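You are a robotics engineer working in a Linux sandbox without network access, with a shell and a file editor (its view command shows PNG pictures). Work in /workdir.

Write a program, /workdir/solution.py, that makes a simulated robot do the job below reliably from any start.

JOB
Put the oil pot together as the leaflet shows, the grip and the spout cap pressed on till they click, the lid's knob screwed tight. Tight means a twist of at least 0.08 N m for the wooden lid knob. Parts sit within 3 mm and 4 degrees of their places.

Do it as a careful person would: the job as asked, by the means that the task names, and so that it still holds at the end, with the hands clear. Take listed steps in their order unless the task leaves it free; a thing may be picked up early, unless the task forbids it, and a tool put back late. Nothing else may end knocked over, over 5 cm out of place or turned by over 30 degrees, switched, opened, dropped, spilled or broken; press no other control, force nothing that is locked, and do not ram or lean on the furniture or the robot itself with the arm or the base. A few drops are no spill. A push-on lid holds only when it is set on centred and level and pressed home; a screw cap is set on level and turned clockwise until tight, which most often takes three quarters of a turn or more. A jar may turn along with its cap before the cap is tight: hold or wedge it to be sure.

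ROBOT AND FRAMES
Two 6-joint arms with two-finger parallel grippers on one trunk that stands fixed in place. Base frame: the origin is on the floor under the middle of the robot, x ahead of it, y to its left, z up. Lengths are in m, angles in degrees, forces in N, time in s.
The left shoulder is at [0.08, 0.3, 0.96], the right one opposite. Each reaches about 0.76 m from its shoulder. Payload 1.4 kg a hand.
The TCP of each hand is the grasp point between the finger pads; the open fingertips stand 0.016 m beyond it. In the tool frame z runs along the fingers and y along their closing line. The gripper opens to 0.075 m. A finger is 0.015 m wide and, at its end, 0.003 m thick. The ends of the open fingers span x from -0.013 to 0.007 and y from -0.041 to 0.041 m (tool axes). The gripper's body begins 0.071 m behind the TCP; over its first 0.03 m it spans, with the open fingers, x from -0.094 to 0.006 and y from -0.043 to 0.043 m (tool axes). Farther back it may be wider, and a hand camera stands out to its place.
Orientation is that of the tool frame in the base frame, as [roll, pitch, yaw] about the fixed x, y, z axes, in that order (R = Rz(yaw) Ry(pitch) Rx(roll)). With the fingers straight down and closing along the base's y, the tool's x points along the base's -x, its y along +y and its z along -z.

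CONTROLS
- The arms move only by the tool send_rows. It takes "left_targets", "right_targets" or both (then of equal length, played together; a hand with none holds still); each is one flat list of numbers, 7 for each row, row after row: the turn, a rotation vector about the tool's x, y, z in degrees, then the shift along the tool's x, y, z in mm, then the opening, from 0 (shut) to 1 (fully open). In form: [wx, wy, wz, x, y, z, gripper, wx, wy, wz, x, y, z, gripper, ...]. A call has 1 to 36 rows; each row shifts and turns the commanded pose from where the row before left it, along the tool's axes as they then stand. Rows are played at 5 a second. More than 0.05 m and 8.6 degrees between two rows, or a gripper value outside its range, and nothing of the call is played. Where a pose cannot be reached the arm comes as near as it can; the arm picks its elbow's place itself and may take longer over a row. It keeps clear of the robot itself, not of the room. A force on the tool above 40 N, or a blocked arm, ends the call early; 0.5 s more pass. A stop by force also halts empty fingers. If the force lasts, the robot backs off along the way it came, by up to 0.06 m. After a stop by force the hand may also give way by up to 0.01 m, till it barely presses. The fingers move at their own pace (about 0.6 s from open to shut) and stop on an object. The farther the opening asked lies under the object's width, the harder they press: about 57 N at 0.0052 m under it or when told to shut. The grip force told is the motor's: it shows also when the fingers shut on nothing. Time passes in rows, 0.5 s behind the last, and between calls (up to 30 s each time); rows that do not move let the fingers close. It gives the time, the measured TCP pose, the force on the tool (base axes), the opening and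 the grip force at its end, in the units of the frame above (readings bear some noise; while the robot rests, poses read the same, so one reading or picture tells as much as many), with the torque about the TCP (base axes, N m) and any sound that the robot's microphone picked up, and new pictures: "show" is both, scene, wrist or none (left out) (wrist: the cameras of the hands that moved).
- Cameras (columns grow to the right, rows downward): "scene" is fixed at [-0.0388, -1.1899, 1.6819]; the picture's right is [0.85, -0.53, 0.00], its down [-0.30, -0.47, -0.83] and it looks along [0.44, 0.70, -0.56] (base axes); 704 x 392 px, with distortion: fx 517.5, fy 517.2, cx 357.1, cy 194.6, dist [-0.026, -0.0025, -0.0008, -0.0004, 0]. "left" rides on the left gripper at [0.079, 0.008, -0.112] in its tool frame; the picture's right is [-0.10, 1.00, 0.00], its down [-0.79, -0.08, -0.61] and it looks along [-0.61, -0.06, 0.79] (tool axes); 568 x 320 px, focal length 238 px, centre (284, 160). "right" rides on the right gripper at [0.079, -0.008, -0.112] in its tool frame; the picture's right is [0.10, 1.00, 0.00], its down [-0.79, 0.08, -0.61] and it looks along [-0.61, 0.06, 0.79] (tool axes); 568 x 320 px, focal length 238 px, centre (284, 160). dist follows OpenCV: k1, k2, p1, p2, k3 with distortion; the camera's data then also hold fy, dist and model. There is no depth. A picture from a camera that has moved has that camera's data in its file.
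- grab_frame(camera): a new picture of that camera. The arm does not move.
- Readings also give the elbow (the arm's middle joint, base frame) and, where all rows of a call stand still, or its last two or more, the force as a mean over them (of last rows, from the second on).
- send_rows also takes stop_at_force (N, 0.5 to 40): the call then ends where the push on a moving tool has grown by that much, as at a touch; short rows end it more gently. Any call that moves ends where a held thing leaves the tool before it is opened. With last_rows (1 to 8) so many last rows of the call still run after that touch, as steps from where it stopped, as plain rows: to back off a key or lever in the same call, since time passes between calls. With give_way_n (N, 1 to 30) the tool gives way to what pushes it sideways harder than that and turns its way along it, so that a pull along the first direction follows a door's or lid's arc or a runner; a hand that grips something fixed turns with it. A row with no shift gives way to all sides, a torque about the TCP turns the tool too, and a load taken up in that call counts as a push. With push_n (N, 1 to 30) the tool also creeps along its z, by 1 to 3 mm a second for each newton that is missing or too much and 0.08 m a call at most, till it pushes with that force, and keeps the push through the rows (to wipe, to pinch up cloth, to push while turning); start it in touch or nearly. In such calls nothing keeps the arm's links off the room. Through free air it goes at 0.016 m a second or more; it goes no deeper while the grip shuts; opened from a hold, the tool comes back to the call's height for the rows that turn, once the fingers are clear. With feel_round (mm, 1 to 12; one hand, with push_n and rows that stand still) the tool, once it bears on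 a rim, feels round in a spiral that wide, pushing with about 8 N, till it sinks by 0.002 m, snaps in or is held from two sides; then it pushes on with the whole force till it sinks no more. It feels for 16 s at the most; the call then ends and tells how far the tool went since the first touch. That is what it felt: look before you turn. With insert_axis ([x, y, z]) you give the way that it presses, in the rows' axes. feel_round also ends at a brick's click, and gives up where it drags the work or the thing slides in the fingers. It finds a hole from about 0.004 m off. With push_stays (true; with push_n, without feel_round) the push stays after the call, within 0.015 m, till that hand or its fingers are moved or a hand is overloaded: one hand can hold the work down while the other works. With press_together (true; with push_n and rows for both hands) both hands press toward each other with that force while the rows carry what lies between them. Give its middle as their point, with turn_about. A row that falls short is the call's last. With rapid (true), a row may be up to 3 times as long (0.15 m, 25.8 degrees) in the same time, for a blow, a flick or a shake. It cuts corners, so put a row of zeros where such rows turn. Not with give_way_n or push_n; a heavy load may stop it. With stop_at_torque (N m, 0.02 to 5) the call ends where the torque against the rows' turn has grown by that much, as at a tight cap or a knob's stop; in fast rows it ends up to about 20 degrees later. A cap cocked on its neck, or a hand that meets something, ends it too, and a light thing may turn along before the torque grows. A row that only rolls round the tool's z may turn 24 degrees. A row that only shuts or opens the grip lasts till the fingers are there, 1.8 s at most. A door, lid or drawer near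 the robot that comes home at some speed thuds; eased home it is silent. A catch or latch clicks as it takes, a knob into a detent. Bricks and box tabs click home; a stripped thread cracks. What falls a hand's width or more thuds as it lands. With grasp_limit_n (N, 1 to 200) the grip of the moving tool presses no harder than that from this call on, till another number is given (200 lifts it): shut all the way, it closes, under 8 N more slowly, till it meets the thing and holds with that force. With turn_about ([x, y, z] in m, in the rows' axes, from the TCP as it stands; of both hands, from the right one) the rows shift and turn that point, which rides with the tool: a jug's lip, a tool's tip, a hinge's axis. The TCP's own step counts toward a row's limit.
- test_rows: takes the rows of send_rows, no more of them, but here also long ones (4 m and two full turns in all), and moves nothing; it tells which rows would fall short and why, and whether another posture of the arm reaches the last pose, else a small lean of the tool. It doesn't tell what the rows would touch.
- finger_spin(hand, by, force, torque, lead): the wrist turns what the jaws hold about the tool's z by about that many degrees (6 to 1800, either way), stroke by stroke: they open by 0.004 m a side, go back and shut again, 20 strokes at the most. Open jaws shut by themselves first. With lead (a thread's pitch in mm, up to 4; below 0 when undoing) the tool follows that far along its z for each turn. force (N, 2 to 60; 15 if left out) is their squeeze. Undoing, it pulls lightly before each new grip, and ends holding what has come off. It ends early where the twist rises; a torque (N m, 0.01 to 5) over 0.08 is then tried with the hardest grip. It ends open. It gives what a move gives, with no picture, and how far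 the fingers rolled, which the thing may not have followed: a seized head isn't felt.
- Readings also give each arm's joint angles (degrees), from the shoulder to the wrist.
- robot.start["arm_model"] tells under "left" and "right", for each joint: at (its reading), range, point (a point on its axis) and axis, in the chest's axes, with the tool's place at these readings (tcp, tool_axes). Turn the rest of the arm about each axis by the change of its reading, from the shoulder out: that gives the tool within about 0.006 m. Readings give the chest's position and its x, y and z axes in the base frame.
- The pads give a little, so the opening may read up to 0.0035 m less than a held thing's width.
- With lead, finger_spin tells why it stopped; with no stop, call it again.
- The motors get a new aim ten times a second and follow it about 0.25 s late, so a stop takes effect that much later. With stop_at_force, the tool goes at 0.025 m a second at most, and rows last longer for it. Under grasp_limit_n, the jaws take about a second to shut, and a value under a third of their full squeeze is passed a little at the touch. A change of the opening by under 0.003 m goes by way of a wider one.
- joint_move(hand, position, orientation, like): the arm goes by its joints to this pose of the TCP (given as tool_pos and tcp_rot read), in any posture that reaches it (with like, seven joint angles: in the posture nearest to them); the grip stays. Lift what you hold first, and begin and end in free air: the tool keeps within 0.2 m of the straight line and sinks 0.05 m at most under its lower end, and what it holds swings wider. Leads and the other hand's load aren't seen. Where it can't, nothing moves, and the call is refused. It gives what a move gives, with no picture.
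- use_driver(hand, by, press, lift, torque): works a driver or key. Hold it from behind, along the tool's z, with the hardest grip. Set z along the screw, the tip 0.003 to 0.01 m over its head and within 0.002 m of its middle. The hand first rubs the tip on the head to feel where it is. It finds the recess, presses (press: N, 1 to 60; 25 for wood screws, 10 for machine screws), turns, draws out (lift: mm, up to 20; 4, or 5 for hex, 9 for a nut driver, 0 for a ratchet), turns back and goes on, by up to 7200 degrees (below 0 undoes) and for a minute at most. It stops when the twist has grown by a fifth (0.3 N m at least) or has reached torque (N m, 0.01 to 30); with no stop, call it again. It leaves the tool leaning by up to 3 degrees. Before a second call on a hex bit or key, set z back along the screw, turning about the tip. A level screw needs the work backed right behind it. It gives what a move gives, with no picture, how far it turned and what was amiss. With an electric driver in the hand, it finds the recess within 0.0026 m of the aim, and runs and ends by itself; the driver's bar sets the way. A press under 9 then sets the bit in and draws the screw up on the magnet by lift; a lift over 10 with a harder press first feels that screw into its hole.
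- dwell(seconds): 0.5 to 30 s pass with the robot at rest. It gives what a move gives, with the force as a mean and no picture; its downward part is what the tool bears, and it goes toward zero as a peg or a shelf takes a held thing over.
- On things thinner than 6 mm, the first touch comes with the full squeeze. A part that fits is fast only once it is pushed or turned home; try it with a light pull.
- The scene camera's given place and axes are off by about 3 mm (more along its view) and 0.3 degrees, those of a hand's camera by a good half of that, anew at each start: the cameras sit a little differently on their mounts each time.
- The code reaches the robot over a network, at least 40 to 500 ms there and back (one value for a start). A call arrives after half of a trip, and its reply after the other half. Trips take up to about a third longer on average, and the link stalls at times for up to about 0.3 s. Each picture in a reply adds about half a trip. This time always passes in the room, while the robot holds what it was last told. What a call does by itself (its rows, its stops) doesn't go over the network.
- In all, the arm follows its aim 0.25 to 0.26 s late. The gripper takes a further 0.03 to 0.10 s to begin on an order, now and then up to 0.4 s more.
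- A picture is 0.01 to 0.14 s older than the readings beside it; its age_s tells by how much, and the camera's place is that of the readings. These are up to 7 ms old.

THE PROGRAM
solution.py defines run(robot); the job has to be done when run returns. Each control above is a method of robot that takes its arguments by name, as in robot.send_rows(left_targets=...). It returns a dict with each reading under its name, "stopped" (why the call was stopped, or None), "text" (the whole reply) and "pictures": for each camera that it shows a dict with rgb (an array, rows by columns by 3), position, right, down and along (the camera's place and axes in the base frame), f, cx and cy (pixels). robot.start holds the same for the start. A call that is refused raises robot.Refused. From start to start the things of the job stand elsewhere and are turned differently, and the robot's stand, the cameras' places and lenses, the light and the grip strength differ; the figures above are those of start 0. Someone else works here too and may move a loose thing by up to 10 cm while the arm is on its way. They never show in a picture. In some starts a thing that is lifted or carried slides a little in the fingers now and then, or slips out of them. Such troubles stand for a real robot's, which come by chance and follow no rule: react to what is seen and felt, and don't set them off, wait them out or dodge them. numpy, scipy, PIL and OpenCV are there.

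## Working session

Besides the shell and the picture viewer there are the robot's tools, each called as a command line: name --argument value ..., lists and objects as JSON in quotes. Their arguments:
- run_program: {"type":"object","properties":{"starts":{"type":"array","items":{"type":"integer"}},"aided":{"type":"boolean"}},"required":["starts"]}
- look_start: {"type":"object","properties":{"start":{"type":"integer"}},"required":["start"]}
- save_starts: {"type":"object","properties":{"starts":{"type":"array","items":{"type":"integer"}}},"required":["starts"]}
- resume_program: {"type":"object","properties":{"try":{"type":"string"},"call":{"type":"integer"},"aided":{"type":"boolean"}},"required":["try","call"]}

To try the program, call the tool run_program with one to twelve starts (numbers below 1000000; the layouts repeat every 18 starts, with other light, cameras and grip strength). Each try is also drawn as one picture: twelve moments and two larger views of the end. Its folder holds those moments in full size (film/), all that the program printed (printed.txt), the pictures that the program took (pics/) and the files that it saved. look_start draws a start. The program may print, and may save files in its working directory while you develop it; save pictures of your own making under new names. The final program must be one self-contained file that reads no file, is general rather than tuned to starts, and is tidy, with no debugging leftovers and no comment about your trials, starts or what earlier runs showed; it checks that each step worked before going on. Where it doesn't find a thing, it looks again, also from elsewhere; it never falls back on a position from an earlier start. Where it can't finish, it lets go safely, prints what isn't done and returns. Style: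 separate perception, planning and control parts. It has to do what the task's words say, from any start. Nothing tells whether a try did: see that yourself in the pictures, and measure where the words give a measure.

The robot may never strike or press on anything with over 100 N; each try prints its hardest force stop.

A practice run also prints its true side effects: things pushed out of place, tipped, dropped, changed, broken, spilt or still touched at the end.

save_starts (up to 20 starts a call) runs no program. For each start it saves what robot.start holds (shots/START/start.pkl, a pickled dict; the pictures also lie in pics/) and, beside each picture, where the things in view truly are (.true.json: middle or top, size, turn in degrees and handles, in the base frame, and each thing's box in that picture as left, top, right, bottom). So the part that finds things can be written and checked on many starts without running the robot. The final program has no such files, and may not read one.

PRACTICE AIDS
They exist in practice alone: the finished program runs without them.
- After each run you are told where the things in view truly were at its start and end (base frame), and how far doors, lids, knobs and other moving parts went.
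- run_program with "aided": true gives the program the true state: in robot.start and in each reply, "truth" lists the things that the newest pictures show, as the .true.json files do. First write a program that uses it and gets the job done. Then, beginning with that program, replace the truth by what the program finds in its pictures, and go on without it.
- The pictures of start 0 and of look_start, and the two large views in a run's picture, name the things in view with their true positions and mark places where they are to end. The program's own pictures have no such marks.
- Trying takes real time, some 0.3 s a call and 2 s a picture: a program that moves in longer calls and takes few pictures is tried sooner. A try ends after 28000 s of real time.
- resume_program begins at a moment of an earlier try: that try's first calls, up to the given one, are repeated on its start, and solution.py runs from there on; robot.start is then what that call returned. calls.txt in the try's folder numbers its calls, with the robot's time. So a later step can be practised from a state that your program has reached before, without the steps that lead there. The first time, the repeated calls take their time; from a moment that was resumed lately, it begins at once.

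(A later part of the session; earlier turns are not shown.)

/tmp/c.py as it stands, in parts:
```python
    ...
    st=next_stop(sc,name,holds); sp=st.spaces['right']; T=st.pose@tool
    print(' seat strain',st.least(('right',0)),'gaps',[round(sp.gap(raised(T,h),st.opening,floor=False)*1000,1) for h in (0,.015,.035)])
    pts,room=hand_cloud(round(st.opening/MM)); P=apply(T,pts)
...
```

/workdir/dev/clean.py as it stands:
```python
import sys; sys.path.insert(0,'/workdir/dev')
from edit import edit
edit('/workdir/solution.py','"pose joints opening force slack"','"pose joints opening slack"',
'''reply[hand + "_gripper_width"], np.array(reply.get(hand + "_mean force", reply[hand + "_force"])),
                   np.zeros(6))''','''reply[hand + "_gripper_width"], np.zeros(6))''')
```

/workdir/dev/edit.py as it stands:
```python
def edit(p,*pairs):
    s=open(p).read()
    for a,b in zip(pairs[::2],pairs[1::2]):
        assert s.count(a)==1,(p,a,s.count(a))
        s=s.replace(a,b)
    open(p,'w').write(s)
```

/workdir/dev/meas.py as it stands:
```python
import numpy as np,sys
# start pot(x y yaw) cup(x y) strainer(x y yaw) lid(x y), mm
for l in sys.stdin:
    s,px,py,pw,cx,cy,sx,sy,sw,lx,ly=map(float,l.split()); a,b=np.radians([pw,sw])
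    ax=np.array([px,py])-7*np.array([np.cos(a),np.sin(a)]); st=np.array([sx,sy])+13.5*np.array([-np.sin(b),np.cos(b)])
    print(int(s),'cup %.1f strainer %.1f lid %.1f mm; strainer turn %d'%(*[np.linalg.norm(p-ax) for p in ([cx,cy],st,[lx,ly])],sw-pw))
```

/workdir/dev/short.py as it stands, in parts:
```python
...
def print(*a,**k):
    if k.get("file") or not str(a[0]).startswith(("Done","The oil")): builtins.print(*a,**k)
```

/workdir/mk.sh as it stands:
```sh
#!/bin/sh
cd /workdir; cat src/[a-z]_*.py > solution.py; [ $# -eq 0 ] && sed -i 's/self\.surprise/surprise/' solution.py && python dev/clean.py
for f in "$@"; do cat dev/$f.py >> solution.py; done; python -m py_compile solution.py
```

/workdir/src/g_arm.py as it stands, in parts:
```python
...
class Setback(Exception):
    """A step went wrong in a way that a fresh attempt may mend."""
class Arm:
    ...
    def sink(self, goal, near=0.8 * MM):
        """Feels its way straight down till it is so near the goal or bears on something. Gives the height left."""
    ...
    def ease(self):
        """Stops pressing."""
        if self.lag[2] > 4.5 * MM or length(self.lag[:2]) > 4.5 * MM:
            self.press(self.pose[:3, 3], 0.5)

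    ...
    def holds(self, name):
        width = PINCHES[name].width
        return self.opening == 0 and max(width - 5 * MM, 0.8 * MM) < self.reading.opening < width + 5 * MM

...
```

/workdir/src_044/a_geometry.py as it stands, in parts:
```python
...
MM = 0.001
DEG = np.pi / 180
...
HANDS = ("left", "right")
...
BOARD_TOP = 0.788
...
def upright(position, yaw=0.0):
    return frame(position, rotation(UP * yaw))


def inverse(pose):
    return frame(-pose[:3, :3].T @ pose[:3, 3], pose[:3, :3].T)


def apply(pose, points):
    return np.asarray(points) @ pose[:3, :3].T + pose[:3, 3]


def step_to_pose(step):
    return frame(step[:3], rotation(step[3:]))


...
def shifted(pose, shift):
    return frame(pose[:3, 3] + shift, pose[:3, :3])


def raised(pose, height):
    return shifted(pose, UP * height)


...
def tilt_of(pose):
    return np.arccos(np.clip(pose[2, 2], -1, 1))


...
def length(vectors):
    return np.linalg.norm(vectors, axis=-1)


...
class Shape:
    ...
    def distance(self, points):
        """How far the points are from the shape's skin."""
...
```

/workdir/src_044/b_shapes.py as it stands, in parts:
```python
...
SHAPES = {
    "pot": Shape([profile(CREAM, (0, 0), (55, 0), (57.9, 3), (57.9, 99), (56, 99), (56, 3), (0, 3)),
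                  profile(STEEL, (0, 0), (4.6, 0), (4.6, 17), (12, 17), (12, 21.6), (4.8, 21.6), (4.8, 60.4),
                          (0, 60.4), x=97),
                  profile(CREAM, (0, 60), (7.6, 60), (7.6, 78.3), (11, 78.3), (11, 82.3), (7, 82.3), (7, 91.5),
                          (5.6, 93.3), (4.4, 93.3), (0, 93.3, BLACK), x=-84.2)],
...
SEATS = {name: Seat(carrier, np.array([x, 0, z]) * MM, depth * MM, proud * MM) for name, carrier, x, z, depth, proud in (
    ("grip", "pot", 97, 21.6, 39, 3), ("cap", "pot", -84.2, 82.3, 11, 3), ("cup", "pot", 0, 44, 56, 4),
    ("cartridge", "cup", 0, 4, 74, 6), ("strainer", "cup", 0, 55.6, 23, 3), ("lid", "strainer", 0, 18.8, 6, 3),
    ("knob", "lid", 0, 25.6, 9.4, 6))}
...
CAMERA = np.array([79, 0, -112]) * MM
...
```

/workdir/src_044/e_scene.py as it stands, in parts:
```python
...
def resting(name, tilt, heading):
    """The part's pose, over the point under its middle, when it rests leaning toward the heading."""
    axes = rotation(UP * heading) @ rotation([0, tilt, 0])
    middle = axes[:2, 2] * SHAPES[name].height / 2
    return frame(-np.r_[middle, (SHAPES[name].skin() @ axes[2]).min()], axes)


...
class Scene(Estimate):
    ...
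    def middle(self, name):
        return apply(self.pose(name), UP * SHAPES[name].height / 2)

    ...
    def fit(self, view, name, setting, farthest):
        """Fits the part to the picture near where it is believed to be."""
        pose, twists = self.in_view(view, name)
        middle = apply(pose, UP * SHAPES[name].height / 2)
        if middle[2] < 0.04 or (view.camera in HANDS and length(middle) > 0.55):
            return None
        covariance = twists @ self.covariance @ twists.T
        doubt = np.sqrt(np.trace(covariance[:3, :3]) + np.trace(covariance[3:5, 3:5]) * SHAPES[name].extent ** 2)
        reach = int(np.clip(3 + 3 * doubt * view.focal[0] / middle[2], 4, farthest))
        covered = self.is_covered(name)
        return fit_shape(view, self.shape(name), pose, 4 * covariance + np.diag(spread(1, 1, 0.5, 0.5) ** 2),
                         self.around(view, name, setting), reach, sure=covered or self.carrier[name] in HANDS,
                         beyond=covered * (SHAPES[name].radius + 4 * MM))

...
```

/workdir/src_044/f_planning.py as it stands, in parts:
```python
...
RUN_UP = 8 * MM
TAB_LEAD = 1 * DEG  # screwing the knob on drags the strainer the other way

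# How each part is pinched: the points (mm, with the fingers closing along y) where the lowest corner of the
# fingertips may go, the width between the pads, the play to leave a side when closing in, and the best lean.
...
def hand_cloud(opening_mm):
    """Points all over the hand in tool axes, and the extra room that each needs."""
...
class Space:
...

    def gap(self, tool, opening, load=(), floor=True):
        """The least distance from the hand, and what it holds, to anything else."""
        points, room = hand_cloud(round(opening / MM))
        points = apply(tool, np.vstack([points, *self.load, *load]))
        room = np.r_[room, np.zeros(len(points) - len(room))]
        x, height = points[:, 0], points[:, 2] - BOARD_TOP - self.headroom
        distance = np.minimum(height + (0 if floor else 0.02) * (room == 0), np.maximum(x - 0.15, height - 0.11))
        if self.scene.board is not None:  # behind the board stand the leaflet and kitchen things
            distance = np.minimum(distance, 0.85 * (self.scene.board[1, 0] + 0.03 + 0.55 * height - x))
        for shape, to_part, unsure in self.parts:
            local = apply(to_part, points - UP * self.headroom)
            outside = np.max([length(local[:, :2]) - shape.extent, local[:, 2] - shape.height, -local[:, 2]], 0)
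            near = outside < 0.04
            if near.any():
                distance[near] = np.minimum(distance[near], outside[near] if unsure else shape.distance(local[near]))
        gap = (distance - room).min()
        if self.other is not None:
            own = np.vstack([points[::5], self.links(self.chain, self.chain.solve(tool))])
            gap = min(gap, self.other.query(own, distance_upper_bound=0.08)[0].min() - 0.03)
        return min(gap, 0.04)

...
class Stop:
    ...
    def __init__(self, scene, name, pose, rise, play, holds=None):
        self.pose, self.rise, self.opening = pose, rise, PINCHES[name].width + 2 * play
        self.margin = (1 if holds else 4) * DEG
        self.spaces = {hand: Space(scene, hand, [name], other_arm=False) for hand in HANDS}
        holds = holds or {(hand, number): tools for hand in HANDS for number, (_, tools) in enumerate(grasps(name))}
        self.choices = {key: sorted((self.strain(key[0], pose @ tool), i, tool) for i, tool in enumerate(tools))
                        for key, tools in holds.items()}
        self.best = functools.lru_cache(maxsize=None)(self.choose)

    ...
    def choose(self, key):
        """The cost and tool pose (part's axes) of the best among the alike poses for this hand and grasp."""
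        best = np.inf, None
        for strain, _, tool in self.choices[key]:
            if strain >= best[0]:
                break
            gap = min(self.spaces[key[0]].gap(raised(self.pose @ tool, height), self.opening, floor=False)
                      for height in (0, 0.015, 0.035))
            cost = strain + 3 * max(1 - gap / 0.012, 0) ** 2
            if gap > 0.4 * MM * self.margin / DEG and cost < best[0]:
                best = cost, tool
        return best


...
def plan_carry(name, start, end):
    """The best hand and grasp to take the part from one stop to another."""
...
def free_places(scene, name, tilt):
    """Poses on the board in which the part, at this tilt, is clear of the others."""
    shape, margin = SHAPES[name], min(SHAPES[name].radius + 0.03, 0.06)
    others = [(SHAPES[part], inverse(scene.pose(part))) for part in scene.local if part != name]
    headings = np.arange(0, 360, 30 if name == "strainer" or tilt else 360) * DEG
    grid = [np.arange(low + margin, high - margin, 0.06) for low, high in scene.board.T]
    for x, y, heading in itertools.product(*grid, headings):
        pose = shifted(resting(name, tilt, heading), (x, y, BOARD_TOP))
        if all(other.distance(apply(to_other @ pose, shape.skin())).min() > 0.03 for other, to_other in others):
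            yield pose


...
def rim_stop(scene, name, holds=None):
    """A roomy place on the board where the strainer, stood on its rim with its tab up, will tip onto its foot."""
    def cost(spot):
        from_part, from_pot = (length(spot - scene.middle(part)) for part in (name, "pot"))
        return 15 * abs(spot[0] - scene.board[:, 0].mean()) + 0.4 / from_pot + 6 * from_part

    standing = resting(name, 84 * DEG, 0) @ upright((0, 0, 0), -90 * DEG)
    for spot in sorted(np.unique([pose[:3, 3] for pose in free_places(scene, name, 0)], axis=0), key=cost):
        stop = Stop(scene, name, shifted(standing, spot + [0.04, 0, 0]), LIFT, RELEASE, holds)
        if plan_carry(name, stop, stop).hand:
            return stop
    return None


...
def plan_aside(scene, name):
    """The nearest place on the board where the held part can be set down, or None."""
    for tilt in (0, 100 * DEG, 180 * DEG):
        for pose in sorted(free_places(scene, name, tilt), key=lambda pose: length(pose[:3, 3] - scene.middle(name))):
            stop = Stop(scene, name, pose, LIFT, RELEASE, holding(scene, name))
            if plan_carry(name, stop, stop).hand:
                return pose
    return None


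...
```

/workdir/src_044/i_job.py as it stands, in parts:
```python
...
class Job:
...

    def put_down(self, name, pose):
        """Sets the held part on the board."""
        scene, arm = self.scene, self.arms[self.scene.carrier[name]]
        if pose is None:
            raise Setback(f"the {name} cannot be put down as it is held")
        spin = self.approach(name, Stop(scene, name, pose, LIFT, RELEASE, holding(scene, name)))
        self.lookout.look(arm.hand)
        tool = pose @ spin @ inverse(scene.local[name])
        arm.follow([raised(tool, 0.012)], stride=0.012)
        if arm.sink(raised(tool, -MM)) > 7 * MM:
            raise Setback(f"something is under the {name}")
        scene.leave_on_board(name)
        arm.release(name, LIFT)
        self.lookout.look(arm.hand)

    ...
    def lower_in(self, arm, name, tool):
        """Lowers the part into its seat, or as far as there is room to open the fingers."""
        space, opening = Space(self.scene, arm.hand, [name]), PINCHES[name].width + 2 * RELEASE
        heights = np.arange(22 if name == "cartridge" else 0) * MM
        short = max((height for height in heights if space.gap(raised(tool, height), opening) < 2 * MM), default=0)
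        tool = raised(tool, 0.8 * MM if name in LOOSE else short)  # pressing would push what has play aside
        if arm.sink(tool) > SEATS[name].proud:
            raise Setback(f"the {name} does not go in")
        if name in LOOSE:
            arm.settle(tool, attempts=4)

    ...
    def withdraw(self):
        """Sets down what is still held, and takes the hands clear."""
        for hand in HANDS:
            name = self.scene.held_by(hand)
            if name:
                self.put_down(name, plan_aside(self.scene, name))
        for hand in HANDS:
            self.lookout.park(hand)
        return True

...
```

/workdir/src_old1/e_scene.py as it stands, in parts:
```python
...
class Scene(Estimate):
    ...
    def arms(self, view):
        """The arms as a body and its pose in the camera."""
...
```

```bash
cd /workdir && export OMP_NUM_THREADS=1 && cat > /tmp/e.py <<'E'
exec(open('dev/edit.py').read())
edit('src/e_scene.py',
'''        if middle[2] < 0.04 or (view.camera in HANDS and length(middle) > 0.55):
            return None
''','''        too_near = middle[2] < 0.04 or SHAPES[name].distance(inverse(pose)[None, :3, 3])[0] < 0.03
        if too_near or (view.camera in HANDS and length(middle) > 0.55):
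            return None
''')
edit('src/f_planning.py',
'''    def gap(self, tool, opening, load=(), floor=True):
        """The least distance from the hand, and what it holds, to anything else."""
        points, room = hand_cloud(round(opening / MM))
        points = apply(tool, np.vstack([points, *self.load, *load]))
        room = np.r_[room, np.zeros(len(points) - len(room))]
''','''    def gap(self, tool, opening, floor=True, share=1.0):
        """The least distance to anything else from the hand, with this share of its extra room, and what it holds."""
        points, room = hand_cloud(round(opening / MM))
        points = apply(tool, np.vstack([points, *self.load]))
        room = np.r_[share * room, np.zeros(len(points) - len(room))]
''',
'''        self.margin = (1 if holds else 4) * DEG
''','''        self.margin, self.share = (DEG, 0.75) if holds else (4 * DEG, 1.0)  # a planned hold leaves room to shift
''',
'''            gap = min(self.spaces[key[0]].gap(raised(self.pose @ tool, height), self.opening, floor=False)
''','''            gap = min(self.spaces[key[0]].gap(raised(self.pose @ tool, height), self.opening, False, self.share)
''',
'''        pose = shifted(resting(name, tilt, heading), (x, y, BOARD_TOP))
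''','''        pose = shifted(resting(name, tilt, heading) @ TAB_UPHILL, (x, y, BOARD_TOP))
''',
'''    standing = resting(name, 84 * DEG, 0) @ upright((0, 0, 0), -90 * DEG)
''','''    standing = resting(name, 84 * DEG, 0) @ TAB_UPHILL
''',
'''drags the strainer the other way
''','''drags the strainer the other way
TAB_UPHILL = upright((0, 0, 0), -90 * DEG)  # turns a leaning strainer so that its tab is at the top
''',
'''    """The nearest place on the board where the held part can be set down, or None."""
    for tilt in (0, 100 * DEG, 180 * DEG):
''','''    """The nearest place on the board where the held part can be set down, leaning if it has to; or None."""
    for tilt in np.radians([0, 100, 180, *range(-10, 180, 20)]):
''')
edit('src/i_job.py',
'''    def put_down(self, name, pose):
        """Sets the held part on the board."""
        scene, arm = self.scene, self.arms[self.scene.carrier[name]]
''','''    def put_down(self, name, pose=None):
        """Sets the held part on the board: in the given pose, or else wherever it can go."""
        scene, arm = self.scene, self.arms[self.scene.carrier[name]]
        pose = plan_aside(scene, name) if pose is None else pose
''',
'''self.put_down(name, plan_aside(self.scene, name))''','''self.put_down(name)''',
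'''        if arm.sink(tool) > SEATS[name].proud:
            raise Setback(f"the {name} does not go in")
''','''        left = arm.sink(tool)
        if SEATS[name].proud < left < 0.01:  # it may only be jammed, as bearing down draws the soft arm aside
            arm.ease()
            left = arm.sink(tool)
        if left > SEATS[name].proud:
            raise Setback(f"the {name} does not go in")
''')
E
python /tmp/e.py && ./mk.sh spy && sed -i 's/floor=False)/False,.75)/g' /tmp/c.py && cat >> /tmp/c.py <<'E'
    import time; t=time.time(); p=plan_aside(sc,name); print(' aside',p is not None and (p[:3,3],tilt_of(p)/DEG),time.time()-t, 'on:',plan_carry(name,st,st).hand)
    sc.local[name]=step_to_pose(np.r_[0,0,0,0,8*DEG,0])@sc.local[name]; print('  swung cam',apply(inverse(sc.local[name]),CAMERA)*1000)
    t=time.time(); p=plan_aside(sc,name); print(' aside',p is not None and (p[:3,3],tilt_of(p)/DEG),time.time()-t)
E
python /tmp/c.py; echo /workdir/runs/044_start10/ck_299.pkl > dev/resume.txt; cat dev/short.py
```

```text
378 tips [[ -0.2 -79.7  20.9]
 [ -0.4 -71.8  11.2]] cam [-0.7 73.2 36.2] lean 50.70427912469262
 seat strain 1.8898629056833531 gaps [np.float64(6.2), np.float64(16.3), np.float64(32.9)]
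   cup -1.570603069857325 [  85.    0. -120.]
   pot 9.428139989760547 [  85.    0. -120.]
 board gaps 43 [np.float64(9.6), np.float64(9.6), np.float64(9.6), np.float64(9.6), np.float64(9.6)]
 aside (array([ 0.5, -0.2,  0.8]), np.float64(0.0)) 0.2341620922088623 on: right
  swung cam [-1.1 73.2 17. ]
 aside (array([ 0.5, -0.2,  0.8]), np.float64(10.000000000000012)) 1.4214255809783936
446 tips [[  1.6 -84.   19.8]
 [  1.  -76.   10.2]] cam [-7.4 68.5 36.1] lean 50.32496751315679
 seat strain 3.5024918693724163 gaps [np.float64(3.6), np.float64(13.4), np.float64(34.7)]
   cup -5.414608699239334 [  85.    0. -120.]
   pot 6.874396945105457 [  85.    0. -120.]
 board gaps 44 [np.float64(9.6), np.float64(9.6), np.float64(9.6), np.float64(9.6), np.float64(9.6)]
 aside (array([ 0.5, -0.2,  0.8]), np.float64(0.0)) 0.26676321029663086 on: right
  swung cam [-7.6 68.7 17. ]
 aside (array([ 0.5, -0.2,  0.8]), np.float64(10.000000000000012)) 1.527907133102417
512 tips [[ -0.7 -83.   19.8]
 [ -1.1 -75.2  10. ]] cam [-5.7 70.1 32.5] lean 51.67357385151669
 seat strain 24.267517930019363 gaps [np.float64(3.0), np.float64(11.5), np.float64(34.0)]
   cup -6.026026464713164 [  85.    0. -120.]
   pot 4.376058288176756 [  85.    0. -120.]
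 board gaps 43 [np.float64(5.8), np.float64(5.8), np.float64(5.8), np.float64(5.8), np.float64(5.8)]
 aside (array([ 0.5, -0.2,  0.8]), np.float64(0.0)) 0.2404470443725586 on: right
  swung cam [-5.8 69.8 13.4]
 aside (array([ 0.5, -0.2,  0.8]), np.float64(10.000000000000012)) 1.466698169708252
LASTSTEP=4
Job.ATTEMPTS=8
import builtins
def print(*a,**k):
    if k.get("file") or not str(a[0]).startswith(("Done","The oil")): builtins.print(*a,**k)
```

resume_program --try "044_start10" --call 299 --aided true

```text
start 10: the program ran to its end; ended at 1275 s after 353 calls; force stops 0; side effects: none; picture: runs/045_start10/film.png
truly, at the start (base frame, m): oil pot middle [0.578, -0.061, 0.838], turned 100.0 degrees; filter cup middle [0.541, 0.193, 0.827], turned -174.0 degrees; charcoal cartridge middle [0.437, -0.463, 0.806], turned 19.0 degrees; mesh strainer middle [0.562, -0.397, 0.8], turned 16.0 degrees; oil pot lid middle [0.52, 0.361, 0.804], turned 75.0 degrees; wooden lid knob middle [0.421, -0.215, 0.801], turned 102.0 degrees; wooden grip middle [0.543, -0.241, 0.821], turned -11.0 degrees; spout cap middle [0.391, -0.065, 0.791], turned 90.0 degrees
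truly, at the end (base frame, m): oil pot middle [0.58, -0.061, 0.838], turned 100.0 degrees; filter cup middle [0.582, -0.067, 0.871], turned 149.0 degrees; mesh strainer middle [0.593, -0.065, 0.9], turned 99.0 degrees; oil pot lid middle [0.581, -0.067, 0.924], turned 2.0 degrees; wooden lid knob middle [0.581, -0.067, 0.945], turned 107.0 degrees; spout cap middle [0.597, -0.15, 0.879], turned 31.0 degrees
truly, parts that move: right knob of the stove turns from 0 (shut) to 160 (open) degrees: 0 at the start, 0 to 0 on the way, 0 at the end; top drawer slides from 0 (shut) to 475 (open) mm: 0 at the start, 0 to 0 on the way, 0 at the end; dry goods cupboard door turns from 0 (shut) to 108 (open) degrees: 0 at the start, 0 to 0 on the way, 0 at the end; second drawer slides from 0 (shut) to 475 (open) mm: 0 at the start, 0 to 0 on the way, 0 at the end; third drawer slides from 0 (shut) to 475 (open) mm: 0 at the start, 0 to 0 on the way, 0 at the end; right pan cupboard door turns from 0 (shut) to 108 (open) degrees: 0 at the start, 0 to 0 on the way, 0 at the end
Done: find the parts.
Done: put the grip on.
Done: put the cap on.
Done: put the cup on.
Done: put the cartridge on.
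Done: put the strainer on.
Done: put the lid on.
Done: put the knob on.
Done: screw the knob tight.
Done: set the strainer and the lid straight.
The oil pot is put together.
```

```bash
cd /workdir && echo "10 580 -61 100 582 -67 593 -65 99 581 -67" | python dev/meas.py; sed -n '1,/CHECKPOINT step 6/p' runs/045_start10/trace.txt | grep "took\|lined\|sink\|SETB\|PUT\|SITS\|SLID\|PUSH\|look.*stra" | cut -c1-250 | tail -50; grep -c . runs/045_start10/trace.txt; grep "CHECKPOINT\|SLID\|PUSH" runs/045_start10/trace.txt | cut -c1-80
```

```text
10 cup 1.2 strainer 1.7 lid 0.9 mm; strainer turn -1
[302 578s 516r] look 0 right stra-.04/3/1.0/1.0/-1 stra+.98/62/1.0/.7/0
[304 582s 520r] look 1 right pot+.51/43/1.0/.9/5 cup+.71/60/1.0/.3/7 stra+.77/102/1.0/1.0/2
[306 589s 525r] look 2 right stra+1.00/54/1.0/.7/1
[310 597s 534r] look 4 right stra?1.00/10/1.0/.3/-1
[317 605s 541r]   sink 0.6 1.5,1.4,10.7 L5 F2 | 1.1,1.4,4.1 L3 F2 | -1.0,0.1,1.4 L3 F4 | 0.6,0.4,1.7 L4 F0 | 2.0,-0.6,1.5 L6 F2 | 1.4,-0.3,0.6 L6 F0
[323 614s 557r] took strainer right lean 50 err[ 0.5 -2.4 -0. ] tilt 1.0/1 yaw 0.0
[327 628s 582r] look 7 left pot?.33/18/.0/.0/-1 cup+.87/116/1.0/.6/1 stra+.79/221/.9/1.0/4 knob+1.00/24/1.0/.3/0
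[337 638s 600r] look 9 left pot?.38/17/.0/.0/-1 cup+.83/105/.9/.6/0 stra+.79/204/1.0/1.0/2 knob+1.00/24/1.0/.3/0
[340 642s 604r] lined strainer err[-0.5  1.1 -0.2] tilt 0.4/1 yaw 0.0 pot err[-0.1  2.   0. ] tilt 0.1/0 yaw 0.1 ['right', 'left']
[349 650s 617r]   sink 0.3 -0.1,-0.9,24.4 L-6 F-0 | -0.3,0.5,23.1 L-1 F2 | -0.0,1.3,18.2 L0 F-0 | -1.0,-1.3,8.4 L-4 F-3 | 0.3,-0.4,8.5 L1 F1 | 1.1,0.1,5.7 L2 F0 | 0.3,1.0,4.5 L4 F1 | 0.5,0.7,2.6 L4 F1 | 0.1,0.7,0.3 L4 F1
[353 656s 627r] look 11 left pot?.35/18/.0/.0/-1 cup+.87/89/1.0/.3/2 stra+1.00/40/1.0/.9/2 knob+1.00/24/1.0/.3/0
[353 656s 627r] PUT strainer pot [0.58, -0.061, 0.838] 100.0
[353 656s 627r]    SITS strainer [ 0.1 -0.4  0.2  0.2  0.3  0.8] TRUE[1.4 0.2 0.1] t0 y1
[357 666s 637r] look 12 right cup?.31/9/.0/.0/-1 stra?.42/15/1.0/.8/-1 grip?.41/20/.8/.5/-1
[359 671s 643r] look 13 right cup?.48/38/1.0/.1/-1 stra+.87/84/1.0/.9/3
[361 678s 649r] look 14 right cup+1.00/19/1.0/.0/0 stra+.86/19/1.0/.8/4
[361 678s 649r]    SITS cup [ 0.6  1.  -0.1 -0.1  0.1 -0. ] TRUE[1.1 1.  0. ] t0
[361 678s 649r]    SITS strainer [0.9 0.3 0.2 0.1 0.  0.7] TRUE[1.4 0.2 0.1] t0 y1
[361 678s 649r]    SITS strainer [0.9 0.3 0.2 0.1 0.  0.7] TRUE[1.4 0.2 0.1] t0 y1
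287
[299 0s 506r] CHECKPOINT step 5
[361 678s 649r] CHECKPOINT step 6
[404 744s 728r] CHECKPOINT step 7
[442 810s 805r] CHECKPOINT step 8
[585 1120s 1287r] CHECKPOINT step 9
[594 1144s 1308r] CHECKPOINT slide
[594 1144s 1308r] SLIDE lid [581.7 -64.5 906.9]
[618 1183s 1354r] SLID True lid [580.3 -67.5 906.4]
[627 1208s 1379r] CHECKPOINT slide
[627 1208s 1379r] SLIDE strainer [580.1 -66.  887.7]
[627 1208s 1379r] SLID False strainer [580.1 -66.  887.7]
[641 1239s 1408r] PUSHED True
[650 1266s 1434r] CHECKPOINT step 10
```

```bash
cd /workdir && ./mk.sh && rm -rf src_046 && cp -r src src_046 && cp solution.py solution_046.py && python -m pyflakes solution.py 2>/dev/null; awk 'length>125' solution.py | wc -l; grep -n "truth\|pickle\|open(\|SPY\|surprise" solution.py; head -40 solution.py; md5sum solution.py
```

```text
0
852:        surprise = pull @ twists @ shared @ pull
853:        if surprise > gate:
"""Assemble the strainer oil pot in the leaflet's order.

Geometry:   rigid transforms, the arms' kinematics and the shapes of the parts.
Perception: fits the shapes to picture edges; one filter holds the parts' poses and the arms' errors.
Planning:   chooses hands, grasps and paths that are in reach and clear of things.
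Control:    moves the hands, and carries out and checks the steps of the job.
"""
import contextlib
import copy
import functools
import itertools
import re
from collections import namedtuple

import cv2
import numpy as np
from scipy.ndimage import gaussian_filter1d, maximum_filter1d
from scipy.spatial import ConvexHull, cKDTree
from scipy.spatial.transform import Rotation

# ======================================================================================
# Geometry
# ======================================================================================

MM = 0.001
DEG = np.pi / 180
UP = np.array([0.0, 0.0, 1.0])
HANDS = ("left", "right")
FULL_OPENING = 0.075
BOARD_TOP = 0.788
COUNTER_TOP = 0.780

# What the job allows and asks.
ALLOWED_SHIFT = 3 * MM
ALLOWED_TURN = 4 * DEG
TIGHT_TWIST = 0.08
SNUG_TWIST = 0.05


def skew(v):
5e4d434def059ecad608bd3cfbfdb751  solution.py
```

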